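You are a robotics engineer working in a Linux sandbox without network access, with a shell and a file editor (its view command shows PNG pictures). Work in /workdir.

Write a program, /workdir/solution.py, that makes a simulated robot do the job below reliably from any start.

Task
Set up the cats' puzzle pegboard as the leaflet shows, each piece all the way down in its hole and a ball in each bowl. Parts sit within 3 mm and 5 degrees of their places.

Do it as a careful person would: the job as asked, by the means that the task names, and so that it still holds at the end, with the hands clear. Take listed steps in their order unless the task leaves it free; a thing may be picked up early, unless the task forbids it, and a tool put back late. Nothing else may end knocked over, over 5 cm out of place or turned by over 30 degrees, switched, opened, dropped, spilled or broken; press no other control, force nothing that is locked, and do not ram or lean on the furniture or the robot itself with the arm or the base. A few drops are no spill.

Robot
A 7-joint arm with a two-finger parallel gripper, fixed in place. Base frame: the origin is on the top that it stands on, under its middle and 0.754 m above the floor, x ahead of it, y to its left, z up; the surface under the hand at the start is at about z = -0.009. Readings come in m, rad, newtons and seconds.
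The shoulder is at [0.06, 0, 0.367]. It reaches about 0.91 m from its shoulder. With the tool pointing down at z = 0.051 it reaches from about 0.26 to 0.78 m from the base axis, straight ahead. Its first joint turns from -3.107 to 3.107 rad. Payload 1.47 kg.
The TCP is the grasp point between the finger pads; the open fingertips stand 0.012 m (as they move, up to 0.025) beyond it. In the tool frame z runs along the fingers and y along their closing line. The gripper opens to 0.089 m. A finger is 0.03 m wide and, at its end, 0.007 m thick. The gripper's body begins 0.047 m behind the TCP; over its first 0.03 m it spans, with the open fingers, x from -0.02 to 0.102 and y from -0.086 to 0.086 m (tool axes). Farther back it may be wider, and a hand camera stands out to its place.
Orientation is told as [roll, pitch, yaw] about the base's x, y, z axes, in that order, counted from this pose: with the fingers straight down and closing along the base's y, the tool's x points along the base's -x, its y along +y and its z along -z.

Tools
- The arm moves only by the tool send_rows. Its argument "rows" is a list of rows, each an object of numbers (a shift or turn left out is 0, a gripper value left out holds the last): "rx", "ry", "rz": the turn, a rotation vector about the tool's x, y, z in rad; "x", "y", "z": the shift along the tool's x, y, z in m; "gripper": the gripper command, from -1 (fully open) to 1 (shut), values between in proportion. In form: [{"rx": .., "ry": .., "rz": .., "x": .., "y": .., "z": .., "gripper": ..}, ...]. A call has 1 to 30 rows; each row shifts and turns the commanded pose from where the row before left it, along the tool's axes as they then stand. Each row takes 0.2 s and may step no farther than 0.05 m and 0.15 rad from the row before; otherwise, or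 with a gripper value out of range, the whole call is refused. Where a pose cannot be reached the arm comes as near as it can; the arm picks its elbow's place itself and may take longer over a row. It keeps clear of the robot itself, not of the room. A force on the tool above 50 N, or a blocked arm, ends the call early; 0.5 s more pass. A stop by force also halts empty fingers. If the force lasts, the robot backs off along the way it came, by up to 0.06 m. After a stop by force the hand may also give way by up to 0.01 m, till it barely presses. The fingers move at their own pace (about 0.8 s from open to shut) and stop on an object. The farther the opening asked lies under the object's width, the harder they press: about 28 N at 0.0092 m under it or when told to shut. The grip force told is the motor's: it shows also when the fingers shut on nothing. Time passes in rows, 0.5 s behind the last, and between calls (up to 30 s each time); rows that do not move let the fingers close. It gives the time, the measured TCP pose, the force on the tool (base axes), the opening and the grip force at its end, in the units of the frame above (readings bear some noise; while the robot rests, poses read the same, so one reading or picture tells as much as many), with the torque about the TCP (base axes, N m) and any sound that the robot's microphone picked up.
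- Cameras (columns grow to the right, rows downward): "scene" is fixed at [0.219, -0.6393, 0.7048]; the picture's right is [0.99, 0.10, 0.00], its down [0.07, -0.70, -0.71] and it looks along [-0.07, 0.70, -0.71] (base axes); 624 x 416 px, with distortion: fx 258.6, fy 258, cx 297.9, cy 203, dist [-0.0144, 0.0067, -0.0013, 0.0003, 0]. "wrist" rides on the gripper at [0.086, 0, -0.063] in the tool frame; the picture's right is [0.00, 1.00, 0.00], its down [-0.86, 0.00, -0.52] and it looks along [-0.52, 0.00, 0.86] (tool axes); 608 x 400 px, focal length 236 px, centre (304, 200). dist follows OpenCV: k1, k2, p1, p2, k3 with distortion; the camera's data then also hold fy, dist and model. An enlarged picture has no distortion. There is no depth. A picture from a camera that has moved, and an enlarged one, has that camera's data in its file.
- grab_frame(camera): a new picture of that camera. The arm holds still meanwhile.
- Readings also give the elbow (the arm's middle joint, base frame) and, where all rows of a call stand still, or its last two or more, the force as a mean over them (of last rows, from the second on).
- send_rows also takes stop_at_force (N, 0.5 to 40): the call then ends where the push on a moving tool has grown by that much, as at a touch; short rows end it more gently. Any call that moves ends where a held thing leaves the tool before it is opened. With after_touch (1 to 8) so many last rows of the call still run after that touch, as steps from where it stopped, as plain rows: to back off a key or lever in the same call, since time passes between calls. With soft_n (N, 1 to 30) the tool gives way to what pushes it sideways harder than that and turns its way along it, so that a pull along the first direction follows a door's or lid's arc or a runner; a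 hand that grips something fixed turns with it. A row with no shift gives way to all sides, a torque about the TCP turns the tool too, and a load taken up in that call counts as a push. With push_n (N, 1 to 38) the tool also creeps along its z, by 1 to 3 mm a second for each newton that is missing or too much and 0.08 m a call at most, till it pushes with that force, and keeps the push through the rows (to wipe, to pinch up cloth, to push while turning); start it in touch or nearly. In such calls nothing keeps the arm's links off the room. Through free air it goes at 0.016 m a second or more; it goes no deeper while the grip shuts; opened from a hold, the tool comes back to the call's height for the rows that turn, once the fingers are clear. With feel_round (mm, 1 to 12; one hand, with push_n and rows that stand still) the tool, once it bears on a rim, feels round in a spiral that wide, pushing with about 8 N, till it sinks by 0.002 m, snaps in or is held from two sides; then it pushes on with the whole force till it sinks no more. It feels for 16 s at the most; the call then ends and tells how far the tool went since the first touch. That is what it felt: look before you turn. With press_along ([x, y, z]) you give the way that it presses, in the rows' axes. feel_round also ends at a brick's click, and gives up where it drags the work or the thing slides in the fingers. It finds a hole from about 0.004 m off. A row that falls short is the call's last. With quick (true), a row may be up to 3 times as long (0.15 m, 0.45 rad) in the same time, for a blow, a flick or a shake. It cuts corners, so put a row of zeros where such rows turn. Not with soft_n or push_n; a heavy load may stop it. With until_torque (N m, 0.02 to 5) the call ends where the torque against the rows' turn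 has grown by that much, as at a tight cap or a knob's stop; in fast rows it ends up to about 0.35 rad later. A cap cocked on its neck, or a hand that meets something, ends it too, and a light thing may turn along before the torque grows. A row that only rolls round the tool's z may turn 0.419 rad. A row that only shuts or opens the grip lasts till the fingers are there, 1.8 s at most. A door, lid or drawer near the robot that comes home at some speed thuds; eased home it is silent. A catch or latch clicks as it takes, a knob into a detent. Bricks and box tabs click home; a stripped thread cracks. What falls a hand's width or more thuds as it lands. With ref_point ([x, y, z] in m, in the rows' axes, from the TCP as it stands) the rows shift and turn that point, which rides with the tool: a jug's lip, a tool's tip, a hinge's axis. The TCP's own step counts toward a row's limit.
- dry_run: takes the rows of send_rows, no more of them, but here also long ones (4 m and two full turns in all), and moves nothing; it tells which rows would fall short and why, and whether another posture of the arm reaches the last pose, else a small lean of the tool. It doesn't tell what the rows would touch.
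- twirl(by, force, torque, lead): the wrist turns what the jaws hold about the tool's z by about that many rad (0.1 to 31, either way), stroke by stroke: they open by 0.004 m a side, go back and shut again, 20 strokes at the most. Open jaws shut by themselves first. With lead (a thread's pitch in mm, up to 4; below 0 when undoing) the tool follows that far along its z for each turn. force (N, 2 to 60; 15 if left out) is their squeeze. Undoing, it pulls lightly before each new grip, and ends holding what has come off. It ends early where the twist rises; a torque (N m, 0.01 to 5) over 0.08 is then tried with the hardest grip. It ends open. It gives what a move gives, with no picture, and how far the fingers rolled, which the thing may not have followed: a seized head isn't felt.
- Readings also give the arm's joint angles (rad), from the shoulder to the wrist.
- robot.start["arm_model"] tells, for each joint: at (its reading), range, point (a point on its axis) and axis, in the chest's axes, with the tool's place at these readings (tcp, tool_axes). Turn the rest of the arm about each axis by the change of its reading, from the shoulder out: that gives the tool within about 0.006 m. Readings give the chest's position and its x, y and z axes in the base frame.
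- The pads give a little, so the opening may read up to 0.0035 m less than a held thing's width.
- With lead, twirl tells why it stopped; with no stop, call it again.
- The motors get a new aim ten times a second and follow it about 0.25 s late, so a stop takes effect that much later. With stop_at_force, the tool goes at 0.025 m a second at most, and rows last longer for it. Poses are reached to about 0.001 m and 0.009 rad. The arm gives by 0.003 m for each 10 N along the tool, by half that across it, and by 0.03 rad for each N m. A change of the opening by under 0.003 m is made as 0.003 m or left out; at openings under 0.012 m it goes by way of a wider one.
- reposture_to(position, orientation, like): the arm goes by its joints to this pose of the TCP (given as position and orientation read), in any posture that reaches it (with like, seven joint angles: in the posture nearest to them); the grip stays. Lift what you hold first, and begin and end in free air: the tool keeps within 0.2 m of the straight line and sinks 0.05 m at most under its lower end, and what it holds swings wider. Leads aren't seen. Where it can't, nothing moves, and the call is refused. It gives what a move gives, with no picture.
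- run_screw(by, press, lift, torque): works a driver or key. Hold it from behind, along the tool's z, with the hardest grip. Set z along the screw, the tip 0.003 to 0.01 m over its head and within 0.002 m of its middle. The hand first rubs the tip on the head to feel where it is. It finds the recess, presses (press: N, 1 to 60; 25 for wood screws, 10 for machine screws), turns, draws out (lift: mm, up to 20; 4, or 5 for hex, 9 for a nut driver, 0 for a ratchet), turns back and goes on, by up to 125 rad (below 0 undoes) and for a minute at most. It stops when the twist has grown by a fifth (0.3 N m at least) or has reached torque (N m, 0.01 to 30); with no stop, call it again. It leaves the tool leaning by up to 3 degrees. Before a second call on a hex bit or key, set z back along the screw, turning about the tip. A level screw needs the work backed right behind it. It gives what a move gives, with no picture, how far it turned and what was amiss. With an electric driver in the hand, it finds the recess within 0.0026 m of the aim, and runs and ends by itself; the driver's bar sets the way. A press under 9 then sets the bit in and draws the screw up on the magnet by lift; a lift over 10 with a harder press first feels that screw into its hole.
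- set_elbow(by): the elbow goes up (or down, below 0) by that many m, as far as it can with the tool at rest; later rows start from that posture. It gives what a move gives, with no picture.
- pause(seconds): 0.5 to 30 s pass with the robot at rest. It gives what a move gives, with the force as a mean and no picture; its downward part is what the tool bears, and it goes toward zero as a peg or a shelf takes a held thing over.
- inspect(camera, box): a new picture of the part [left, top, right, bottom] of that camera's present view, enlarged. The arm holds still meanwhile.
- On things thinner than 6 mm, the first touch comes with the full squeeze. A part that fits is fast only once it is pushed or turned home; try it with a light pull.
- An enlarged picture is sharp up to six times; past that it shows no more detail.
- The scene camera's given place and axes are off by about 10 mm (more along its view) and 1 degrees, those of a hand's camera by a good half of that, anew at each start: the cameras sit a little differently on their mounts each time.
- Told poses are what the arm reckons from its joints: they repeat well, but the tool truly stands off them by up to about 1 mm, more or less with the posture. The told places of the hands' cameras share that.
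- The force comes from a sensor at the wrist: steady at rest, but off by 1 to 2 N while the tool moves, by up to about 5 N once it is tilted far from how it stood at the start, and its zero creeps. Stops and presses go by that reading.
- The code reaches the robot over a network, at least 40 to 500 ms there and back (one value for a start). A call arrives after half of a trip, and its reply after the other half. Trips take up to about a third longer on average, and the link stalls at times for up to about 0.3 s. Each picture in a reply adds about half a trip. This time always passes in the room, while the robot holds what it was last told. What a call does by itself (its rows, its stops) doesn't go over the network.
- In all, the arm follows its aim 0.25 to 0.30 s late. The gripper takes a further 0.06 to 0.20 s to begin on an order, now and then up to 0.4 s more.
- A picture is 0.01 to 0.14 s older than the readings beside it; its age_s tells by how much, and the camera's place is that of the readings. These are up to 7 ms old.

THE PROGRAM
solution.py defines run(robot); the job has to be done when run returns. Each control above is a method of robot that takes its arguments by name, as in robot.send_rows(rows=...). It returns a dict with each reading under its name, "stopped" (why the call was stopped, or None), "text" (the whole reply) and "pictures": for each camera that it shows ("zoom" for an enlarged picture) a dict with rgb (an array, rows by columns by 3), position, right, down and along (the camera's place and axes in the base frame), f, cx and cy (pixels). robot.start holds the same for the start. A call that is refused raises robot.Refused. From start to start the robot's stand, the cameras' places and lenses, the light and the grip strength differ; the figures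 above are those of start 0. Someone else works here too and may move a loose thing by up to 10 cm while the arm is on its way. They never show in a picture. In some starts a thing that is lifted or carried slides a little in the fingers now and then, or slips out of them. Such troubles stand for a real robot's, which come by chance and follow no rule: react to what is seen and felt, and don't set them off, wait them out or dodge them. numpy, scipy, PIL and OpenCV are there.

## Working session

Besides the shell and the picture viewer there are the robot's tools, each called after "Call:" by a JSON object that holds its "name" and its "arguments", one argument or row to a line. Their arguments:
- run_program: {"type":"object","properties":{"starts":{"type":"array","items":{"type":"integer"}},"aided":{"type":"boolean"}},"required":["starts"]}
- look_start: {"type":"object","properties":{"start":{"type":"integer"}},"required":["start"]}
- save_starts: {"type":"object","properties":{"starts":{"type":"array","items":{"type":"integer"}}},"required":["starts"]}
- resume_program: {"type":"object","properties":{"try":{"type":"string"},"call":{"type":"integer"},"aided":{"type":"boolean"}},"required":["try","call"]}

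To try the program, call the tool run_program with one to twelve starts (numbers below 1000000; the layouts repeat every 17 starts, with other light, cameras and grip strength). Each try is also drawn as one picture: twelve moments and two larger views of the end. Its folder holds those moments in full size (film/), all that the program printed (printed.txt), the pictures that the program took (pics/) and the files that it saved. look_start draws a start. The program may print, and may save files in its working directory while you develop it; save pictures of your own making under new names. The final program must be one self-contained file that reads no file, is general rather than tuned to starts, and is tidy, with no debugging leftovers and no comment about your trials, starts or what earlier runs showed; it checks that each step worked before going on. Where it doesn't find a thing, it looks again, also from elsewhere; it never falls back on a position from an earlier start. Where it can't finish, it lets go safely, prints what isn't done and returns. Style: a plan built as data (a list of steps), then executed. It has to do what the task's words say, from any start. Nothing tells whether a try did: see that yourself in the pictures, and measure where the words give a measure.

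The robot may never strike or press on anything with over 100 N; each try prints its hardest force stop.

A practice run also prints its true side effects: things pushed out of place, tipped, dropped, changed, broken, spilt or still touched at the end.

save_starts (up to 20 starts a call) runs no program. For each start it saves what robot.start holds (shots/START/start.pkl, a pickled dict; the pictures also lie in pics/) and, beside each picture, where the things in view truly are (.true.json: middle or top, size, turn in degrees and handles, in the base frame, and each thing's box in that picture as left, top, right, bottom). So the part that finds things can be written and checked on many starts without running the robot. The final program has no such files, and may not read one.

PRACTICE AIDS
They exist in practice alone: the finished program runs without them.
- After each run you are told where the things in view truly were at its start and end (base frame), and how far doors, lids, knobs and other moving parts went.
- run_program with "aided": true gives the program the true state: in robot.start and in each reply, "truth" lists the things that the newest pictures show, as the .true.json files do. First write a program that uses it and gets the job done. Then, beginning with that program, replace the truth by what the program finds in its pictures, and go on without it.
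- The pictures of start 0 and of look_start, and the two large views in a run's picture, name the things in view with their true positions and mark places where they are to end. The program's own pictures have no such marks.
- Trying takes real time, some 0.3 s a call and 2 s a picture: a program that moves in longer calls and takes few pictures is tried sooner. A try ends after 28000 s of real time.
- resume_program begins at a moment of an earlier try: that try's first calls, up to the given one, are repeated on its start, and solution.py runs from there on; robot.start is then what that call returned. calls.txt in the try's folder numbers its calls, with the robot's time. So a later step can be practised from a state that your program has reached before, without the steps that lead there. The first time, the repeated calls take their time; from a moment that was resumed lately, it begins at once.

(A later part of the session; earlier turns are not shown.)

```bash
cd /workdir && cat src/50_plan.py src/55_grasp.py
```

```text
# ---------------------------------------------------------------- room to move

ABOVE_ALL = 0.27


@dataclass
class World:
    """What is known of the table: the board, the leaflet's stand, the pieces and their collars."""
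    board: np.ndarray
    leaflet: np.ndarray = None
    pieces: list = field(default_factory=list)
    collars: list = field(default_factory=list)

    @property
    def mat(self):
        return self.board[2, 3] + BOARD_LOW[2]

    def without(self, piece):
        return replace(self, pieces=[other for other in self.pieces if other is not piece])

    def solids(self):
        return self.pieces + self.collars + [Piece(BOARD, self.board)]

    def ground_under(self, point):
        spot = apply(inverse(self.board), point)[:2]
        tops = [high[2] for low, high in ((BOARD_LOW, BOARD_HIGH), (MAT_LOW, MAT_HIGH)) if box_distance(spot, low[:2], high[:2]) < 0]
        return self.board[2, 3] + max(tops, default=MAT_LOW[2])

    def at_rest(self, kind, pose, eye):
        """Takes out what one picture judges poorly: a piece that all but stands or touches the ground does so."""
        middle = apply(pose, kind.middle)
        heights = [self.height_over_ground(apply(pose, kind.corners))]
        if kind.pegs and Piece(kind, pose).is_upright:
            pose = frame(middle, turn(turn_between(pose[:3, 2], Z))) @ shifted(pose, -middle)
            heights = [pose[2, 3] - self.ground_under(middle) + depth for depth in (0, PEG_LENGTH)]
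        height = min(heights, key=abs)
        LAST[0] = height  #DBG
        return shifted(pose, -height * (middle - eye) / (middle - eye)[2]) if abs(height) < 0.0025 else pose

    def is_open_table(self, point, eye):
        """Whether a point lies near the board and is not a drawing on the leaflet as seen from the eye."""
        eye, ends = apply(inverse(self.leaflet), eye), apply(inverse(self.leaflet), [point])
        return norm(point - self.board[:3, 3]) < 0.7 and not pierced(faces(box(*zip(LEAFLET_LOW, LEAFLET_HIGH))), eye, ends)[0]

    def height_over_ground(self, points):
        points = apply(inverse(self.board), points)
        points = points[points[:, 2] < points[:, 2].min() + 0.03]
        return min(points[:, 2].min() - MAT_LOW[2], box_distance(points, MAT_LOW, MAT_HIGH).min(),
                   box_distance(points, BOARD_LOW, BOARD_HIGH).min())

    def clearance(self, points, ignore=()):
        """Least distance from the points to the pieces, the leaflet and the robot's stand."""
        least = min(box_distance(points, PLATE_LOW, PLATE_HIGH).min(),
                    norm(points[:, :2] - SHOULDER[:2], axis=1).min() - 0.066)
        if self.leaflet is None:
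            least = min(least, points[:, 2].min() - self.mat - ABOVE_ALL)
        else:
            least = min(least, box_distance(apply(inverse(self.leaflet), points), LEAFLET_LOW, LEAFLET_HIGH).min())
        pieces = [piece for piece in self.pieces + self.collars if piece not in ignore]
        feet = np.reshape([piece.pose[:3, 3] for piece in pieces], (-1, 3))
        for piece in itertools.compress(pieces, box_distance(feet, points.min(axis=0), points.max(axis=0)) < 0.085):
            near = points[np.sum((points - piece.middle) ** 2, axis=1) < (piece.kind.size + 0.02) ** 2]
            if len(near):
                least = min(least, piece.kind.distance(apply(inverse(piece.pose), near)))
        return least

    def room(self, tool, points, ignore=()):
        """Least distance from points in the tool frame to anything."""
        return min(self.height_over_ground(apply(tool, points)), self.clearance(apply(tool, points), ignore))

    def is_free(self, tool, points, margin, ignore=()):
        """Whether the arm reaches this pose and keeps the points (tool frame) and its wrist clear."""
        held = posture(tool)
        if held is None:
            return False
        points = apply(tool, np.vstack([points, apply(inverse(tool), held[1]) + WRIST_HOUSING]))
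        return self.height_over_ground(points) > min(margin, 0.004) and self.clearance(points, ignore) > margin


WRIST_HOUSING = lathe([(65 * np.sin(t), 65 * np.cos(t)) for t in np.linspace(0.2, np.pi - 0.2, 8)], sides=14)


def polar(tool):
    """A tool pose as bearing, radius and height about the first joint, then lean (two numbers) and spin."""
    x, y = tool[:2, 3] - SHOULDER[:2]
    bearing = np.arctan2(y, x)
    rotation = turn(-bearing * Z) @ tool[:3, :3]
    lean = turn_between(-Z, rotation[:, 2])
    upright = turn(-lean) @ rotation
    spin = np.arctan2(upright[1, 0], upright[0, 0])
    held = posture(tool)
    if held is not None:
        spin = wrap(spin + held[2]) - held[2]
    return np.array([bearing, np.hypot(x, y), tool[2, 3], lean[0], lean[1], spin])


def from_polar(bearing, radius, height, lean_x=0.0, lean_y=0.0, spin=0.0):
    position = (SHOULDER[0] + radius * np.cos(bearing), radius * np.sin(bearing), height)
    return frame(position, turn(bearing * Z) @ turn((lean_x, lean_y, 0)) @ turn(spin * Z) @ CAMERA_OUTWARD)


def climb(world, tool, rise, points, ignore=(), directions=(Z,)):
    """The pose so much higher that the hand reaches in a straight line, if need be slanting outward; or None."""
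    if rise <= 0:
        return tool
    margin = min(0.0015, world.room(tool, points, ignore) - 0.0005)
    outward = turn(bearing_of(tool[:3, 3]) * Z) @ X
    for direction in [*directions, Z + 0.4 * outward, Z + outward, Z + 2 * outward]:
        shift = direction * rise / direction[2]
        shares = np.linspace(1, 0, int(norm(shift) / 0.015) + 2, endpoint=False) ** 1.5
        if all(world.is_free(shifted(tool, share * shift), points, margin, ignore) for share in shares):
            return shifted(tool, shift)
    return None


def sweeps(world, start, end, points, ignore):
    """Free ways from pose to pose, straight or bent round the robot's stand."""
    a, b = polar(start), polar(end)
    count = int(max(1.15 * apart(start, end)[0] / 0.035, (abs(b[0] + b[5] - a[0] - a[5]) + norm((b - a)[3:5])) / 0.13)) + 1
    for arc in (0.5, 1.0, 1.6, 0.0, 2.5):
        way = []
        for share in np.arange(1, count) / count:
            pose = from_polar(*(a + share * (b - a)))
            straight = start[:3, 3] + share * (end[:3, 3] - start[:3, 3])
            pose[:3, 3] = straight + arc * (pose[:3, 3] - straight)
            from_ends = min(norm((pose - start)[:3, 3]), norm((pose - end)[:3, 3]))
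            if not world.is_free(pose, points, min(0.014, 0.002 + 0.15 * from_ends), ignore):
                break
            way.append(pose)
        else:
            yield way


def routes(world, start, end, points, ignore=()):
    """Free ways up, across and down again for the hand and its load, the lower ones first."""
    for lift in (0.015, 0.03, 0.045, 0.06, 0.08, 0.11, 0.15, 0.22, 0):
        floor = min(start[2, 3], end[2, 3]) + lift
        first, last = (climb(world, pose, floor - pose[2, 3], points, ignore) for pose in (start, end))
        for way in [] if first is None or last is None else sweeps(world, first, last, points, ignore):
            yield [first] * (first is not start) + way + [last] * (last is not end) + [end]


def viewpoints(world, target, distance, direction=-Z, spin=0.0):
    """Free tool poses from which the hand camera sees a point, nearest to the wanted line of sight first."""
    bearing = np.arctan2(target[1], target[0] - SHOULDER[0])
    options = []
    slants = [np.zeros(3)] + [s * turn((bearing + k * np.pi / 4) * Z) @ Y for s in (0.25, 0.5, 0.8) for k in range(8)]
    for slant, twist, off_axis, scale in itertools.product(slants, (0, -0.5, 0.5, -1.1, 1.1), (0.1, 0.35), (1, 1.3)):
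        sight = turn(slant) @ direction
        in_tool = CAMERA_MOUNT[:3, :3] @ turn(off_axis * X) @ Z
        rotation = turn((bearing + spin + twist) * Z) @ CAMERA_OUTWARD
        rotation = turn(turn_between(-Z, sight)) @ turn(turn_between(rotation @ in_tool, -Z)) @ rotation
        pose = frame(target - scale * distance * sight - rotation @ CAMERA_MOUNT[:3, 3], rotation)
        options.append((2 * norm(slant) + 0.4 * abs(twist) + off_axis + 1.5 * scale, pose))
    for _, pose in sorted(options, key=lambda option: option[0]):
        held = posture(pose)
        if held and held[0] < 0.4 and pose[2, 3] > world.mat + 0.08 and world.is_free(pose, hand_points(89), 0.018):
            yield pose


# ---------------------------------------------------------------- grasps

@dataclass(eq=False)
class Grasp:
    """A way to hold a piece: the tool's pose in the piece's frame and the width between the pads."""
    tool: np.ndarray
    width: float
    cost: float


def between_pads(tip, points):
    """Which points lie between the pads, whose ends have their middle at the pose `tip`."""
    x, _, z = apply(inverse(tip), points).T
    return (abs(x) < PAD_HALF_WIDTH) & (z < 0) & (z > -PAD_LENGTH)


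def round_hold(kind, tip):
    """The pads' pose, their distance and the grasp's weakness on a round piece; None where it would not hold."""
    width, low, high = kind.waist
    band = np.outer(np.arange(low + MM / 2, high, MM), Z)
    held = np.mean([between_pads(tip, band + aside * X).sum() for aside in (-2 * MM, 2 * MM)])
    aside = abs(apply(inverse(tip), band.mean(axis=0))[0])
    return (tip, width, 1.5 * max(1 - held / min(len(band), 18), 0) + 20 * aside) if held >= 4 else None


def tunnel_hold(kind, tip):
    angles = np.linspace(0, np.pi, 135)
    arch = np.c_[0.04 * np.cos(angles), 0 * angles, PEG_LENGTH + 0.0455 * np.sin(angles)]
    held = arch[between_pads(nudged(tip, (0, 0, -0.004, 0, 0, 0)), arch) & between_pads(tip, arch)]
    return (tip, 2 * kind.high[1], max(1 - len(held) / 30, 0) + 20 * abs(held[:, 0].mean())) if len(held) > 15 else None


def rib_hold(kind, tip):
    """A wavy rib twists until it is narrowest between the pads, so the hand takes that twist beforehand."""
    side = box(np.arange(-0.05, 0.0505, MM), [0], np.arange(0.015, 0.038, 2 * MM))
    held = side[between_pads(tip, side)]
    if len(held) < 120:
        return None
    x = np.unique(held[:, 0])
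    twists = np.arange(-0.5, 0.5, 0.01)
    across = np.outer(np.cos(twists), rib_wave(x)) - np.outer(np.sin(twists), x - tip[0, 3])
    widths = np.ptp(across, axis=1) + 0.012 * np.cos(twists)
    best = 10 + np.argmin(widths[10:-10])
    lever = (min(widths[best - 10], widths[best + 10]) - widths[best]) / 0.1
    twist = turn(twists[best] * Z)
    tip = frame(tip[:3, 3] + twist @ Y * (across[best].max() + across[best].min()) / 2, twist @ tip[:3, :3])
    weakness = max(1 - len(held) / 300, 0) + 20 * abs(held[:, 0].mean()) + 100 * max(0.005 - lever, 0)
    return (tip, widths[best], weakness) if lever > 0.001 else None


def grasp_at(tip, width, cost):
    """The grasp whose pads' ends have their middle at the pose `tip`."""
    return Grasp(tip @ frame(-fingertip(width) * Z), width, cost)


def side_grasps(kind):
    """Grasps that close across a piece's y: from above and, for a piece that has fallen over, from all round."""
    hold, best_level = {TUNNEL: (tunnel_hold, 0.036), RIB: (rib_hold, 0.020), TOADSTOOL: (round_hold, 0.028),
                        BOWL: (round_hold, 0.024)}.get(kind, (round_hold, 0.016))
    for lean in np.radians([*range(-60, 61, 10), -45, 45, *range(80, 281, 20)]):
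        for x, level in itertools.product(np.arange(-0.048, 0.049, 0.004), np.arange(0.008, 0.049, 0.004)):
            held = hold(kind, frame((x, 0, level + PAD_HALF_WIDTH * abs(np.sin(lean))), turn(lean * Y) @ CAMERA_OUTWARD))
            if held:
                tip, width, weakness = held
                too_low = 60 * max(min(best_level, 0.02) - level, 0) + (level < 0.014)
                yield grasp_at(tip, width, weakness + min(1.3 * lean ** 2, 3) + 15 * abs(level - best_level) + too_low)


def lying_rib_grasps():
    """Grasps on the top and bottom of a rib, between its pegs."""
    for lean, x, flip in itertools.product(np.radians(np.arange(-60, 61, 15)), np.arange(-2, 3) * 0.006, (0, np.pi)):
        tip = frame((x, 0, PAD_HALF_WIDTH * abs(np.sin(lean)) - 0.006), turn(lean * Y) @ turn(flip * Z) @ CAMERA_OUTWARD)
        yield grasp_at(frame(0.026 * Z, turn(-np.pi / 2 * X)) @ tip, 0.028, 3 + 20 * abs(x))


def lying_tunnel_grasps():
    """Grasps that span the arch as far down as the fingers open."""
    for lean, y in itertools.product(np.radians([-55, -45, -35, 35, 45, 55]), (0.009, 0.014)):
        corner = np.array([0, -np.sign(lean) * y, 0.031])
        rotation = turn(lean * X) @ turn(np.pi / 2 * Z) @ CAMERA_OUTWARD
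        yield grasp_at(frame(corner + np.sign(lean) * PAD_HALF_WIDTH * rotation[:, 0], rotation), 0.084, 3 + 20 * y)


def ball_grasps():
    for aside, depth, cost in ((0, 8, 0), (5, 6, 0.4), (-5, 6, 0.4), (9, 4, 1.0), (-9, 4, 1.0)):
        yield grasp_at(frame((aside * MM, 0, -depth * MM), CAMERA_OUTWARD), 2 * BALL_RADIUS, cost)


@lru_cache(maxsize=None)
def grasps(kind):
    """The grasps of a kind of piece, best first."""
    found = list(ball_grasps() if kind is BALL else side_grasps(kind))
    found += {RIB: lying_rib_grasps, TUNNEL: lying_tunnel_grasps}.get(kind, list)()
    found = [grasp for grasp in found if kind.distance(apply(grasp.tool, housing_points())) > 0.006
             and kind.distance(apply(grasp.tool, hand_points(round(grasp.width / MM) + 8))) > 0.0015]
    return sorted(found, key=lambda grasp: grasp.cost)


def alike_poses(kind, pose):
    """Poses in which a piece looks the same as in this one."""
    if kind.is_long:
        return [pose, pose @ frame(rotation=turn(np.pi * Z))]
    outward = np.arctan2(pose[1, 3], pose[0, 3] - SHOULDER[0])
    spins = [turn(k * np.pi / 12 * Z) for k in range(24)]
    if kind is BALL:
        return [frame(pose[:3, 3], turn(outward * Z) @ spin @ turn(lean * Y))
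                for spin in spins for lean in (0, 0.3, -0.3, 0.55, -0.55, 0.75, -0.75, 0.9, -0.9)]
    x, y, _ = pose[:3, :3].T @ (turn(outward * Z) @ X if abs(pose[2, 2]) > 0.995 else Z)
    return [pose @ frame(rotation=turn(np.arctan2(y, x) * Z) @ spin) for spin in spins]


@dataclass
class Stand:
    """Where the hand takes or leaves a piece, how wide it opens there, and where it passes laden and empty."""
    tool: np.ndarray
    opening: float
    hover: np.ndarray
    above: np.ndarray
    cost: float


@dataclass(eq=False)
class Transfer:
    piece: Piece
    seat: np.ndarray
    grasp: Grasp
    pick: Stand
    drop: Stand

    @property
    def cost(self):
        return self.grasp.cost + self.pick.cost + self.drop.cost + self.piece.failures


PICK_PLAYS, DROP_PLAYS = (0.008, 0.005, 0.003), (0.004, 0.0025)
LIFT, HOVER = 0.018, 0.024
MOST_LEAN = 1.1


def laden_points(kind, tool, width):
    """Surface points of the hand and of the piece that it holds, in the tool frame."""
    return np.vstack([hand_points(round(width / MM)), apply(inverse(tool), kind.points)])


def way_out(world, tool, points, ignore):
    """A pose clear above the pieces that the hand reaches from this one in a straight line, or None."""
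    rise = max(world.mat + 0.085 - apply(tool, points)[:, 2].min(), 0.04)
    slanting, backward = Z - tool[:3, 2], 0.05 * Z - tool[:3, 2]
    return climb(world, tool, rise, points, ignore, (slanting, backward, Z) if tool[2, 2] < -0.85 else (backward, slanting, Z))


def entry_lean(kind, seat):
    """The turn about its holes' mouths that a piece needs to get in past the robot's stand, if any."""
    mouth = seat @ frame(PEG_LENGTH * Z)
    raised = apply(seat, np.vstack([kind.points + PEG_LENGTH * Z, kind.points + HOVER * Z]))
    leans = [mouth @ frame(rotation=turn(0.07 * k * X)) @ inverse(mouth) for k in sorted(range(-5, 6), key=abs)]
    return next((lean for lean in leans if box_distance(apply(lean, raised), PLATE_LOW, PLATE_HIGH).min() > 0.0025), leans[0])


@lru_cache(maxsize=256)
def over(goal):
    return entry_lean(goal.kind, goal.pose) @ frame(HOVER * Z)


def release_pose(kind, seat, grasp):
    """Where a piece is let go: on its seat, or as near as the fingers' ends allow."""
    if kind.pegs and seat[2, 2] < 0.99:
        return seat
    lowest = apply(grasp.tool, finger_parts(grasp.width)[0])[:, 2].min()
    rim = BOWL.high[2] - BALL_IN_BOWL if kind is BALL else PEG_LENGTH
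    return shifted(seat, max(rim + 0.0025 - lowest, 0) * Z)


# ---------------------------------------------------------------- planning a transfer

def roomy(world, kind, poses, most):
    """So many pieces at those of these poses that are free, the roomiest and handiest first."""
    def drawback(piece):
        nearest = min((norm(other.middle - piece.middle) - other.kind.size for other in world.pieces), default=1)
        return abs(norm((piece.middle - SHOULDER)[:2]) - 0.4) - 2 * min(nearest - kind.size, 0.06)

    bare = replace(world, collars=[])
    free = [Piece(kind, pose) for pose in poses
            if (bare if pose[2, 2] > 0.99 else world).clearance(apply(pose, kind.points)) > 0.012]
    return sorted(free, key=drawback)[:most]


def spare_sockets(world, kind):
    """The piece as it would stand in holes or collars that are free."""
    holes = apply(world.board, HOLES - PEG_LENGTH * Z)
    collars = [collar.pose[:3, 3] for collar in world.collars]
    if not kind.is_long:
        return roomy(world, kind, [frame(spot) for spot in [*holes[::2], *collars]], 20 * len(kind.pegs))
    pairs = [pair for spots in (holes[::2], collars) for pair in itertools.combinations(spots, 2)]
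    return roomy(world, kind, [frame((a + b) / 2, turn(np.arctan2(*(b - a)[1::-1]) * Z))
                               for a, b in pairs if abs(norm(b - a) - 2 * PITCH) < 0.0003], 24)


def on_end(world):
    """A rib as it would stand on one end, with the board's edge propping the side to which it tips easily."""
    edges = [(0, BOARD_HIGH[1]), (np.pi / 2, BOARD_HIGH[0]), (-np.pi / 2, BOARD_HIGH[0])]
    poses = [world.board @ frame(rotation=turn(side * Z))
             @ frame((along - 0.026, edge + RIB.high[1] + 0.0007, BOARD_LOW[2] + RIB.high[0]), turn(np.pi / 2 * Y))
             for (side, edge), along in itertools.product(edges, (0, -0.04, 0.04, -0.08, 0.08))]
    return roomy(world, RIB, poses, len(poses))


def laid_out(world, kind, rotation):
    """The piece as it would lie so tilted on open, level ground, turned this way and that."""
    around = lathe([(kind.size / MM + 10, 0)], sides=12)
    spots = apply(world.board, box(np.arange(-0.36, 0.37, 0.06), np.arange(-0.06, 0.19, 0.06), [0]))
    spots = [spot for spot in spots if len({world.ground_under(point) for point in spot + around}) == 1]
    middled = frame(rotation=rotation) @ frame(-kind.middle)
    height = -apply(middled, kind.corners)[:, 2].min()
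    return roomy(world, kind, [shifted(pose, spot * (1, 1, 0)) for spot in spots
                               for pose in spun(middled, world.ground_under(spot) + height, 8)], 32)


def stopovers(world, piece):
    """Where a piece may be left to take it anew, in rungs: each is a step farther from standing in its place."""
    kind = piece.kind
    yield spare_sockets(world, kind)
    if kind is RIB:
        yield on_end(world)
    if kind is TUNNEL and piece.pose[2, 2] < -0.3:
        yield laid_out(world, kind, turn(0.96 * Y))  # from this tilt it tips onto its pegs
    for rest in kind.rests[:1] if kind.is_long else sorted(kind.rests, key=lambda rest: -rest[2, 2]):
        if kind.pegs and piece.pose[2, 2] + 0.2 < rest[2, 2] < 0.5:
            yield laid_out(world, kind, rest[:3, :3])
    if kind.pegs and not piece.is_upright:
        yield [stop for stop in laid_out(world, kind, piece.pose[:3, :3]) if norm(stop.middle - piece.middle) > 0.04]


def in_the_way(world, pieces):
    """The other pieces that stand close to these, the nearest first."""
    points = np.vstack([apply(piece.pose, piece.kind.points) for piece in pieces])
    gaps = {other: other.kind.distance(apply(inverse(other.pose), points)) for other in world.pieces if other not in pieces}
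    return [other for other in sorted(gaps, key=gaps.get)[:3] if gaps[other] < 0.05]


def is_like(a, b):
    return norm((a - b)[:3] * (1, 1, 1, 10)) < 0.15


class Planner:
    """Looks for the easiest ways to move pieces of one kind, each in a single grasp."""

    def __init__(self, world, kind, avoided=()):
        self.world, self.kind = world, kind
        self.refused, self.stands = list(avoided), {}

    def refuse(self, stand):
        self.refused.append(stand.tool)
        self.stands = {key: other for key, other in self.stands.items() if not (other and is_like(other.tool, stand.tool))}

    def tools(self, pose, grasp):
        """The tool poses within reach for a grasp on a piece, with their strains, the easiest first."""
        options = []
        for alike in alike_poses(self.kind, pose):
            tool = alike @ grasp.tool
            held = posture(tool) if tool[2, 2] < -np.cos(MOST_LEAN) else None
            if held and not any(is_like(tool, other) for other in self.refused):
                lean = 1 + tool[2, 2]
                slanting = lean * (3 if self.kind is BALL else 0.5) + 5 * max(lean - 0.3, 0) + tool[2, 1] ** 2
                options.append((held[0] + slanting, tool))
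        return sorted(options, key=lambda option: option[0])

    def points_down(self, piece, grasp):
        """A quick test whether the hand can come from above for this grasp."""
        up, approach = piece.pose[2, :3], grasp.tool[:3, 2]
        across = abs(up[:2] @ approach[:2]) if self.kind.is_long else np.hypot(*up[:2]) * np.hypot(*approach[:2])
        return across - up[2] * approach[2] > np.cos(MOST_LEAN) or self.kind is BALL

    def easiest_stand(self, world, piece, grasp, plays, lift):
        """The easiest stand for a grasp on a piece that is lifted so, with the widest of these plays that fits; or None."""
        best = None
        for strain, tool in self.tools(piece.pose, grasp):
            if best and strain >= best.cost:
                break
            if not (world.is_free(tool, hand_points(round(grasp.width / MM)), 0.002, [piece]) and
                    world.is_free(lift @ tool, laden_points(self.kind, grasp.tool, grasp.width), 0.002, [piece])):
                continue
            for play in plays:
                opening = min(grasp.width + 2 * play, FULL_OPENING)
                points = hand_points(round(opening / MM))
                room = world.clearance(apply(tool, points), [piece])
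                cost = strain + 80 * max(0.009 - room, 0) + 40 * (plays[0] - play)
                if min(room, world.height_over_ground(apply(tool, points))) > 0.002 and (not best or cost < best.cost):
                    above = way_out(world, tool, points, [piece] if play < 0.004 else [])
                    if above is not None:
                        best = Stand(tool, opening, lift @ tool, above, cost)
        return best

    def pick(self, piece, grasp, taken):
        if (piece, grasp) not in self.stands:
            world = self.world if piece is taken else self.world.without(taken)
            self.stands[piece, grasp] = self.easiest_stand(world, piece, grasp, PICK_PLAYS, frame(LIFT * Z))
        return self.stands[piece, grasp]

    def drop(self, goal, grasp, taken):
        taken = taken if norm(taken.middle - goal.middle) < 0.15 else None
        if (goal, grasp, taken) not in self.stands:
            placed = Piece(self.kind, release_pose(self.kind, goal.pose, grasp))
            self.stands[goal, grasp, taken] = self.easiest_stand(self.world.without(taken), placed, grasp, DROP_PLAYS, over(goal))
        return self.stands[goal, grasp, taken]

    def can_pick(self, piece):
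        return any(self.pick(piece, grasp, piece) for grasp in grasps(self.kind))

    def direct(self, pieces, goal):
        """The easiest transfer of one of these pieces to a goal, or None."""
        best = None
        for grasp, piece in itertools.product(grasps(self.kind), pieces):
            if best and 2 * grasp.cost > best.cost + best.grasp.cost:
                break
            pick = self.points_down(piece, grasp) and self.points_down(goal, grasp) and self.pick(piece, grasp, piece)
            if pick and (drop := self.drop(goal, grasp, piece)):
                transfer = Transfer(piece, goal.pose, grasp, pick, drop)
                best = transfer if not best or transfer.cost < best.cost else best
        return best

    def leads_on(self, piece, stop, goal):
        """Whether a piece that is left at a stopover can readily be taken from there to a goal."""
        suitable = (grasp for grasp in grasps(self.kind)
                    if self.points_down(stop, grasp) and self.points_down(goal, grasp) and self.drop(goal, grasp, piece))
        return any(self.pick(stop, grasp, piece) for grasp in itertools.islice(suitable, 150))

    def moves(self, pieces, seat):
        """Transfers that bring one of the pieces to a seat, then those to stopovers from which it can get there."""
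        goal = Piece(self.kind, seat)
        yield from itertools.islice(iter(lambda: self.direct(pieces, goal), None), 25)
        for piece in filter(self.can_pick, pieces):
            onward = [goal]
            for rung in stopovers(self.world.without(piece), piece):
                useful = (stop for stop in rung if any(self.leads_on(piece, stop, later) for later in onward))
                useful = list(itertools.islice(useful, 10))
                for stop in useful:
                    yield from itertools.islice(iter(lambda: self.direct([piece], stop), None), 3)
                onward = useful[:2] + onward

    def moves_aside(self, piece, spots):
        """Transfers that take a piece well away from these spots."""
        world = self.world.without(piece)
        stops = spare_sockets(world, self.kind)
        if not (self.kind.pegs and piece.is_upright):
            stops += laid_out(world, self.kind, piece.pose[:3, :3])
        for stop in stops:
            if norm(spots - stop.middle, axis=1).min() > 0.08 + self.kind.size:
                yield from itertools.islice(iter(lambda: self.direct([piece], stop), None), 3)


def carrying_way(world, transfer):
    """The way of a piece from just out of its collar to just over its seat, or None."""
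    points = laden_points(transfer.piece.kind, transfer.grasp.tool, transfer.grasp.width)
    way = next(routes(world, transfer.pick.hover, transfer.drop.hover, points, [transfer.piece]), None)
    return way and [transfer.pick.hover] + way
```

```bash
cd /workdir && cat src/60_job.py
```

```text
# ---------------------------------------------------------------- looking around

class Lookout:
    """Moves the hand through free air and keeps the world up to date from its camera."""

    def __init__(self, robot):
        self.robot = robot
        self.arm = Arm(robot)
        self.world = self.white = self.plan_view = None
        self.correction = np.zeros(6)
        self.stock = Counter()
        self.last_seen = []
        self.search_slants = itertools.cycle([0 * X, 0.4 * X, -0.4 * Y, -0.4 * X])

    def view(self):
        picture = self.robot.grab_frame(camera="wrist")["pictures"]["wrist"]
        return View(picture, self.correction, self.arm.pose, self.arm.gap, self.white)

    def zoom(self, view, pixels, border=25):
        """An enlarged picture of the part of the present view that holds these pixels."""
        size = np.array(view.shape[::-1])
        low, high = np.clip((pixels.min(axis=0) - border, pixels.max(axis=0) + border), 0, size)
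        extent = size * max(((high - low) / size).max(), 0.2)
        corner = np.clip((low + high - extent) / 2, 0, size - extent)
        reply = self.robot.inspect(camera="wrist", box=np.r_[corner, corner + extent].round().astype(int).tolist())
        return View(reply["pictures"]["zoom"], self.correction, self.arm.pose, self.arm.gap, self.white)

    def travel(self, pose, load=()):
        """Takes the hand, with the piece that it may hold, to a pose by a free way; tells whether it got there."""
        points = np.vstack([hand_points(round(self.arm.gap / MM))]
                           + [apply(inverse(self.arm.pose) @ piece.pose, piece.kind.points) for piece in load])
        for way in itertools.islice(routes(self.world, self.arm.goal, pose, points, load), 4):
            if self.arm.can_follow(way):
                return self.arm.follow(way, *(LADEN_PACE if load else ()))
        return False

    def rise(self, bearing):
        """Brings the hand high above the table, with the elbow up and the wrist untwisted."""
        heading, radius, height = polar(self.arm.goal)[:3]
        shift = turn(heading * Z) @ (np.clip(radius, 0.3, 0.5) - radius, 0, max(0.40 - height, 0))
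        self.arm.follow([shifted(self.arm.goal, shift)])
        return self.arm.pose[2, 3] > 0.34 and any(self.arm.unwind(from_polar(bearing, r, 0.38)) for r in (0.33, 0.40, 0.47))

    def look(self, target, distance, direction=-Z, spin=0.0):
        """A picture of a point from about this distance and direction, or None where the arm gets none."""
        for count, pose in enumerate(itertools.islice(viewpoints(self.world, target, distance, direction, spin), 12)):
            if count == 5 or count == 0 and self.arm.is_wound_up:
                self.rise(bearing_of(target))
            if self.travel(pose):
                self.arm.open_to(FULL_OPENING)
                return self.view()
        dbg("no view", target, distance)  #DBG
        return None

    def locate_board(self):
        """Finds the board with the hand camera, beginning where the scene camera shows it."""
        hint, _ = find_board(View(self.robot.start["pictures"]["scene"]), ROUGH_LEVEL)
        targets = [from_polar(bearing, radius, ROUGH_LEVEL) for radius in (0.3, 0.5) for bearing in (0, -0.8, 0.8, -1.6, 1.6)]
        for target in targets if hint is None else [hint] + targets:
            self.world = World(frame(target[:3, 3]))
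            self.rise(bearing_of(target[:3, 3]))
            for spin in (0.0, 0.7, -0.7):
                view = self.look(self.world.board[:3, 3], 0.38, spin=spin)
                board, holes = (None, 0) if view is None else find_board(view, ROUGH_LEVEL)
                if board is None:
                    break
                self.world.board = board
                if holes > len(HOLES) - ROWS:
                    self.white = board_colour(view, board) / CREAM
                    return
        raise Setback("the pegboard was not found")

    def read_leaflet(self):
        """Looks round the board for the leaflet; gives the places that its plan view shows."""
        for side, (slant, spin) in itertools.product((0, 1.6, -1.6, np.pi), ((0.75, 0), (0.6, 0.8), (0.6, -0.8), (1.0, 0.3))):
            outward = self.world.board[:3, :3] @ turn(side * Z) @ Y
            view = self.look(self.world.board[:3, 3] + 0.27 * outward + 0.06 * Z, 0.42, unit(slant * outward - Z), spin)
            for pixel in [] if view is None else printed_spots(view, self.world.board):
                near = self.zoom(view, pixel[None], (110, 72))
                for rough in largest_drawings(near)[:2]:
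                    close = self.zoom(view, view.project(near.on_level(rough, self.world.mat)), 17)
                    for corners in board_drawings(close):
                        places = read_drawing(close, corners)
                        if places:
                            self.plan_view = close, corners
                            self.world.leaflet = drawing_pose(close, corners, self.correction)
                            dbg("leaflet", len(places), round(sum(norm(p.pose - 1) * (i + 1) for i, p in enumerate(places)), 3))  #DBG
                            self.stock = Counter(place.kind for place in places)
                            return places
        raise Setback("the leaflet could not be read")

    def survey(self):
        """Calibrates the hand camera on the board's holes, and notes the pieces and the collars in which they stand."""
        world = self.world
        bearing = bearing_of(world.board[:3, 3])
        views = []
        for distance, spin, slant in ((0.26, -0.8, 0.3), (0.24, -1.9, 0.45), (0.2, -1.5, 0),
                                      (0.2, 0, 0.45), (0.2, 1.5, 0), (0.24, 1.9, 0.45)):
            view = self.look(world.board[:3, 3], distance, turn((bearing + spin) * Z) @ turn(slant * Y) @ -Z, spin)
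            if view is not None:
                views.append(view)
                world.board, self.correction = calibrate(views, world.board, self.correction)
        if len(views) < 3:
            raise Setback("the pegboard could not be seen from enough sides")
        beside = [view for side in (-1, 1) if (view := self.look(apply(world.board, 0.27 * side * X), 0.28))]
        world.board, self.correction = calibrate(views + beside, world.board, self.correction)
        world.leaflet = drawing_pose(*self.plan_view, self.correction)
        for view in beside:
            self.take_in(view)
        self.search()
        world.collars = [Piece(COLLAR, piece.pose @ frame(x * X)) for piece in world.pieces for x in piece.kind.pegs
                         if piece.is_upright and abs(piece.pose[2, 3] - world.mat) < MM]

    def missing(self):
        return self.stock - Counter(piece.kind for piece in self.world.pieces)

    def forget(self, piece):
        dbg("forget", piece.kind.name, piece.middle.round(3))  #DBG
        self.world.pieces.remove(piece)
        self.last_seen.append(piece.middle * (1, 1, 0) + self.world.mat * Z)

    def take_in(self, view, thorough=False):
        """Forgets the pieces that a picture shows to be gone, and notes those that it shows anew.

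        Being thorough means looking closer at whatever has the colour of a missing piece, which may have fallen.
        """
        world = self.world
        for piece in list(world.pieces):
            if unit(view.pose[:3, 3] - piece.middle)[2] > 0.6:
                coloured, shown = cover(view, piece.kind, piece.pose, world.without(piece).solids())
                if shown > 0.7 and coloured < 0.3:
                    self.forget(piece)
        for closer, kind in itertools.product((False, True)[:1 + thorough], KINDS):
            tried = []
            while self.missing()[kind] and len(tried) < 4:
                evidence, patches = unexplained(view, kind, world)
                pixel = next((pixel for pixel in patches if all(norm(pixel - other) > 5 for other in tried)), None)
                if pixel is None:
                    break
                if closer:
                    border = 1.7 * kind.size * view.scale_at(view.on_level(pixel, world.mat + 0.03)[0])
                    pose = any_piece(self.zoom(view, pixel[None], border), kind, world)
                else:
                    pose = standing_piece(view, kind, world, evidence, pixel)
                if pose is None:
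                    tried.append(pixel)
                else:
                    world.pieces.append(Piece(kind, pose))
                    if closer or world.collars: dbg("found", kind.name, closer, versus_truth(kind, pose))  #DBG

    def search(self):
        """Looks where a piece was last seen, over the board and all round it, until none is missing."""
        near = apply(self.world.board, [(0.27, 0, 0), (0, 0, 0), (-0.27, 0, 0)])
        far = apply(self.world.board, box((0.42, 0, -0.42), (-0.24, 0.14), [0]))
        start = self.last_seen[-1] if self.last_seen else self.arm.pose[:3, 3]
        spots = self.last_seen + [spot for ring in (near, far) for spot in sorted(ring, key=lambda spot: norm(spot - start))]
        self.last_seen = []
        direction = turn(next(self.search_slants)) @ -Z if self.missing() else None
        for spot in spots:
            if self.missing() and (view := self.look(spot, 0.26, direction)):
                self.take_in(view, thorough=True)

    def measure(self, piece):
        """Refits a resting piece in a close picture, or forgets it if it is not there; gives the wide picture."""
        view = self.view()
        close = self.zoom(view, view.project(apply(piece.pose, piece.kind.corners)))
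        sure, pose = refit(close, piece.kind, piece.pose, self.world.without(piece))
        dbg("measure", piece.kind.name, round(sure, 2), ((pose - piece.pose)[:3, 3] / MM).round(1), round(apart(pose, piece.pose)[1], 3), "h", round(LAST[0] / MM, 1), versus_truth(piece.kind, pose))  #DBG
        if sure > 0.5:
            piece.pose = pose
        else:
            self.forget(piece)
        self.take_in(view)
        return view


# ---------------------------------------------------------------- handling the pieces

POISE = 0.003


class Handler:
    """Takes a piece to a seat. While it holds one, `held` is the piece's pose in the tool frame."""

    def __init__(self, lookout):
        self.lookout, self.arm = lookout, lookout.arm
        self.piece = self.width = self.held = None
        self.failed_tools = []

    @property
    def world(self):
        return self.lookout.world

    @property
    def grasp(self):
        return Grasp(inverse(self.held), self.width, 0)

    @property
    def is_holding(self):
        return self.piece is not None and self.arm.gap > self.width - 0.009

    def choose(self, kind, moves):
        """The first of a planner's moves that the arm confirms it can make, or None.

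        What has failed before is avoided at first. The second round starts afresh from an easy posture.
        """
        for patience, avoided in ((4, self.failed_tools), (60, [])):
            if patience > 4 or self.arm.is_wound_up:
                self.lookout.rise(bearing_of(self.world.board[:3, 3]))
            planner = Planner(self.world, kind, avoided)
            for transfer in itertools.islice(moves(planner), patience):
                pick, drop = transfer.pick, transfer.drop
                there = next(routes(self.world, self.arm.goal, pick.above, hand_points(round(pick.opening / MM))), None)
                across = carrying_way(self.world, transfer)
                if there and across and self.arm.can_follow(there + [pick.tool] + across + [drop.tool, drop.above], drop.opening):
                    dbg("transfer", kind.name, "cost", np.round([transfer.grasp.cost, pick.cost, drop.cost], 2), "pick", polar(pick.tool).round(2), "drop", polar(drop.tool).round(2))  #DBG
                    return transfer
                dbg("refused", there is None, across is None, polar(pick.tool).round(2), polar(drop.tool).round(3))  #DBG
                planner.refuse(drop if there and self.arm.can_follow(there + [pick.tool], pick.opening) else pick)
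        return None

    def pick(self, transfer):
        """Looks at the piece once more, feels its way down around it and grips it."""
        piece, stand, expected = transfer.piece, transfer.pick, transfer.piece.pose
        self.arm.open_to(min(self.arm.gap, stand.opening))
        if not self.lookout.travel(stand.above):
            raise Setback("the hand did not get above it")
        self.arm.open_to(stand.opening)
        self.lookout.measure(piece)
        distance, angle = apart(piece.pose, expected)
        if piece not in self.world.pieces or distance > 0.005 or angle > 0.1:
            raise Setback("it is not where it was seen")
        tool = piece.pose @ inverse(expected) @ stand.tool
        if not self.arm.follow([shifted(stand.above, (tool - stand.tool)[:3, 3]), tool], step=0.005, stop_at_force=7):
            self.arm.follow([stand.above], step=0.008)
            raise Setback("the fingers met something on their way to it")
        self.arm.settle(tool)
        self.arm.grip(transfer.grasp.width - 0.012)
        dbg("gripped", self.arm.gap, round(transfer.grasp.width, 4), self.arm.reading["finger_force"], self.arm.force, (apply(inverse(self.arm.pose), tool[:3, 3]) / MM).round(1))  #DBG
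        off = inverse(self.arm.pose) @ tool
        self.piece, self.width = piece, transfer.grasp.width
        self.held = frame(off[:3, 3] * (1, 0, 1), turn(turn_vector(off[:3, :3]) * Y)) @ inverse(transfer.grasp.tool)
        self.check_hold()

    def lift(self):
        lifted = shifted(self.arm.goal, LIFT * Z)
        if not any(self.move([lifted], step=0.004, stop_at_force=15) for _ in range(3)):
            raise Setback("it does not come free")

    def check_hold(self):
        self.piece.pose = self.arm.pose @ self.held
        if not self.is_holding:
            raise Setback("it is not in the fingers")

    def move(self, poses, **options):
        """Moves with the piece; tells whether the last pose was reached."""
        reached = self.arm.follow(poses, **options)
        self.check_hold()
        return reached

    def sight(self, seat):
        """Measures the piece in the fingers and the holes around it; gives the seat as seen from here."""
        kind, expected = self.piece.kind, self.piece.pose
        view = self.lookout.view()
        close = self.lookout.zoom(view, view.project(apply(expected, kind.corners)))
        closing = abs(self.held[1, :3])
        slack = np.r_[0.004 - 0.003 * closing, (0.01 + 0.14 * closing + 0.09 * Z * (kind is RIB)) * bool(kind.pegs)]
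        others = self.world.without(self.piece).solids()
        for scope in (1, 2.5):
            pose = fit_outline([close], kind, expected, scope * slack, others, expected @ frame(kind.middle), scope * 0.008)
            match, _ = agreement(close, kind, pose, others)
            dbg("sight", (apply(inverse(expected) @ pose, kind.middle) - kind.middle).round(4) / MM, np.degrees(turn_vector((inverse(expected) @ pose)[:3, :3])).round(1), round(match, 2), versus_truth(kind, pose))  #DBG
            if match > 0.6:
                self.held = inverse(self.arm.pose) @ pose
                break
        self.check_hold()
        return board_as_seen(view, self.world.board) @ inverse(self.world.board) @ seat

    def aim(self, seat):
        """The tool pose that puts the held piece on its seat with the least turning."""
        kind, now = self.piece.kind, self.piece.pose
        if kind.is_long:
            rotation = min(alike_poses(kind, seat), key=lambda pose: apart(pose, now)[1])[:3, :3]
        else:
            rotation = turn(turn_between(now[:3, 2], seat[:3, 2]) * bool(kind.pegs)) @ now[:3, :3]
        tool = release_pose(kind, frame(seat[:3, 3], rotation), self.grasp) @ self.grasp.tool
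        if self.world.room(tool, hand_points(round(self.arm.gap / MM)), [self.piece]) < 0:
            raise Setback("it has slid too far in the fingers")
        return tool

    def is_in(self, seat):
        """Whether the peg is so far down its hole that the piece drops home when it is let go."""
        x, y, height = (self.piece.pose - seat)[:3, 3]
        short = release_pose(self.piece.kind, frame(), self.grasp)[2, 3]
        dbg("   at", np.round([x, y, height, short], 4) / MM, self.arm.force)  #DBG
        return height < np.clip(short + 0.002, 0.005, 0.009) and np.hypot(x, y) < 0.004 and self.piece.pose[2, 2] > 0.995

    def press(self, tool, up=Z):
        """Goes down to just below the level of a tool pose, or until it touches."""
        depth = (self.arm.pose - tool)[:3, 3] @ up + MM
        self.move([shifted(self.arm.goal, -depth * up)], step=0.0015, stop_at_force=5)

    def bring_upright(self, seat, home):
        """Turns a leaning piece upright bit by bit, while its pegs sink as far as each lean lets them."""
        mouth = frame(seat[:3, 3] + PEG_LENGTH * Z)
        for _ in range(10):
            tilt = turn_between(self.piece.pose[:3, 2], Z)
            if norm(tilt) > 0.02:
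                bit = mouth @ frame(rotation=turn(tilt * min(1, 0.045 / norm(tilt)))) @ inverse(mouth)
                self.move([bit @ self.arm.goal], step=0.001, stop_at_force=8)
                self.press(home)
                dbg("upright", round(norm(tilt), 3), self.is_in(seat))  #DBG

    def insert(self, seat):
        """Eases the peg down. Where it meets the rim it feels round for the hole, and then looks whether it is in."""
        seen = self.sight(seat)
        for _ in range(3):
            home, lean = self.aim(seen), entry_lean(self.piece.kind, seen)
            poised = lean @ shifted(home, (seen[2, 3] + PEG_LENGTH + POISE - (home @ self.held)[2, 3]) * Z)
            self.move([poised], step=0.005, stop_at_force=6)
            self.arm.settle(poised, self.held[:3, 3])
            self.press(lean @ home, lean[:3, 2])
            self.bring_upright(seen, home)
            if self.is_in(seen):
                return
            if self.world.height_over_ground(apply(home, hand_points(round(self.arm.gap / MM)))) > 0.003:
                self.arm.feel_down()
                self.check_hold()
            else:
                self.arm.stir()
                self.press(home)
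            seen = self.sight(seat)
            if self.is_in(seen):
                return
            self.move([shifted(self.arm.goal, (poised[2, 3] + POISE - self.arm.pose[2, 3]) * Z)], step=0.004, stop_at_force=12)
        raise Setback("its peg did not find the hole")

    def lay_down(self, seat):
        """Lowers a piece that goes into no hole until it rests, or as far as the fingers allow."""
        home = self.aim(self.sight(seat))
        self.move([shifted(home, LIFT * Z)], step=0.005, stop_at_force=5)
        self.arm.settle(shifted(home, LIFT * Z))
        self.press(home)
        if apart(self.arm.pose, home)[0] > 0.006:
            raise Setback("it did not get all the way down")

    def other_drops(self, seats):
        """Seats and stands that suit the present hold: at the given seats or else in spare sockets."""
        kind = self.piece.kind
        planner = Planner(self.world, kind)
        for goal in [Piece(kind, seat) for seat in seats] + spare_sockets(self.world.without(self.piece), kind):
            for stand in itertools.islice(iter(lambda: planner.drop(goal, self.grasp, self.piece), None), 2):
                self.arm.raise_elbow()
                dbg("other drop", goal.middle.round(3), polar(stand.tool).round(2))  #DBG
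                yield goal.pose, stand
                planner.refuse(stand)

    def deliver(self, transfer):
        """Takes the gripped piece to its seat or, failing that, back again or to wherever it can stand."""
        drops = itertools.chain([(transfer.seat, transfer.drop)], self.other_drops([transfer.seat, self.piece.pose]))
        self.lift()
        for seat, stand in itertools.islice(drops, 8):
            try:
                arrived = self.lookout.travel(stand.hover, [self.piece])
                self.check_hold()
                if arrived:
                    (self.insert if self.piece.kind.pegs and seat[2, 2] > 0.99 else self.lay_down)(seat)
                    self.piece.pose = seat
                    return self.let_go(stand.opening)
            except Setback as e:  #DBG
                dbg("setback", e)  #DBG
                if not self.is_holding: raise  #DBG
            except Setback:
                if not self.is_holding:
                    raise
        raise Setback("it could not be put in")

    def let_go(self, opening):
        """Opens the fingers and draws the hand away."""
        self.arm.grip(opening)
        above = way_out(self.world, self.arm.goal, hand_points(round(self.arm.gap / MM)), [self.piece])
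        self.piece = self.width = self.held = None
        self.arm.follow([self.arm.goal @ frame(-0.07 * Z) if above is None else above], step=0.012)

    def give_up(self):
        """Lowers whatever the fingers still hold until it rests, and lets go."""
        if self.is_holding:
            height = apply(self.arm.pose, hand_points(round(self.arm.gap / MM)))[:, 2].min() - self.world.mat
            self.arm.follow([shifted(self.arm.goal, -height * Z)], step=0.002, stop_at_force=4)
        if self.piece is not None:
            self.lookout.forget(self.piece)
            self.let_go(self.width + 0.008)

    def bring(self, transfer):
        """Makes a transfer and looks where the piece has come to rest."""
        piece = transfer.piece
        try:
            self.pick(transfer)
            self.deliver(transfer)
        except Setback:
            piece.failures += 1
            self.failed_tools.append(transfer.pick.tool)
            self.give_up()
            raise
        view = self.lookout.measure(piece)
        piece.pose = self.world.board @ inverse(board_as_seen(view, self.world.board)) @ piece.pose
        dbg("rests", ((piece.pose - transfer.seat)[:3, 3] / MM).round(1))  #DBG


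# ---------------------------------------------------------------- the job

MOST_MOVES = 14


@dataclass
class Step:
    title: str
    places: list


def build_plan(places):
    """The leaflet's steps in their order, each with the places that it fills."""
    stages = [("tunnel and ribs", (TUNNEL, RIB)), ("cones", (TALL_CONE, SHORT_CONE)),
              ("toadstool and bowls", (TOADSTOOL, BOWL)), ("balls", (BALL,))]
    return [Step(title, [place for kind in kinds for place in places if place.kind is kind]) for title, kinds in stages]


class Job:
    def __init__(self, robot):
        self.lookout = Lookout(robot)
        self.handler = Handler(self.lookout)
        self.places, self.due = [], []

    @property
    def world(self):
        return self.lookout.world

    def prepare(self):
        self.lookout.locate_board()
        self.places = self.lookout.read_leaflet()
        self.lookout.survey()

    def occupant(self, place):
        """The piece that sits in a place, or None."""
        for piece in self.world.pieces:
            off = inverse(self.world.board @ place.pose) @ piece.pose
            if piece.kind is place.kind is BALL and norm(off[:3, 3]) < 0.012:
                return piece
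            if (piece.kind is place.kind and norm(off[:3, 3]) < 0.0025 and piece.is_upright
                    and (not piece.kind.is_long or abs(off[0, 0]) > 0.998)):
                return piece
        return None

    def unfilled(self, places):
        return [place for place in places if not self.occupant(place)]

    def transfers(self, place):
        """Transfers (or None) that fill a place, lead towards that, or take a piece out of the way. Strays go first."""
        seat, placed = self.world.board @ place.pose, [self.occupant(other) for other in self.due]
        loose = [piece for piece in self.world.pieces if piece.kind is place.kind and piece not in placed]
        strays = [piece for piece in loose if not piece.is_upright or self.world.ground_under(piece.middle) != self.world.mat]
        for pieces in filter(None, (strays, [piece for piece in loose if piece not in strays])):
            yield self.handler.choose(place.kind, lambda planner: planner.moves(pieces, seat))
            can_pick = any(map(Planner(self.world, place.kind).can_pick, pieces))
            spots = np.array([piece.middle for piece in pieces] + [seat[:3, 3]])
            for other in in_the_way(self.world, [Piece(place.kind, seat)] if can_pick else pieces):
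                if not other.holds(seat[:3, 3]):
                    yield self.handler.choose(other.kind, lambda planner: planner.moves_aside(other, spots))

    def fill(self, place):
        """Moves pieces until the right one is seen to sit in a place, or nothing more can be done for it."""
        for _ in range(MOST_MOVES):
            self.lookout.search()
            transfer = None if self.occupant(place) else next(filter(None, self.transfers(place)), None)
            if transfer is None:
                return
            try:
                self.handler.bring(transfer)
            except Setback as setback:
                print(f"The {transfer.piece.kind.name}: {setback}.")

    def carry_out(self, step):
        """Fills a step's places, then looks over the board and makes good what is amiss so far."""
        self.due += step.places
        for _ in range(3):
            for place in self.unfilled(self.due):
                self.fill(place)
            if view := self.lookout.look(self.world.board[:3, 3], 0.3):
                self.lookout.take_in(view)
            if not self.unfilled(self.due):
                return
        raise Setback(f"the step '{step.title}' could not be finished")


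def run(robot):
    job = Job(robot)
    try:
        job.prepare()
        for step in build_plan(job.places):
            job.carry_out(step)
    except (Setback, robot.Refused) as reason:
        job.handler.give_up()
        print(f"Stopped: {reason}. Not done: {'; '.join(map(str, job.unfilled(job.places))) or 'everything'}.")
    else:
        print(f"All {len(job.places)} pieces sit where the leaflet shows them.")
```

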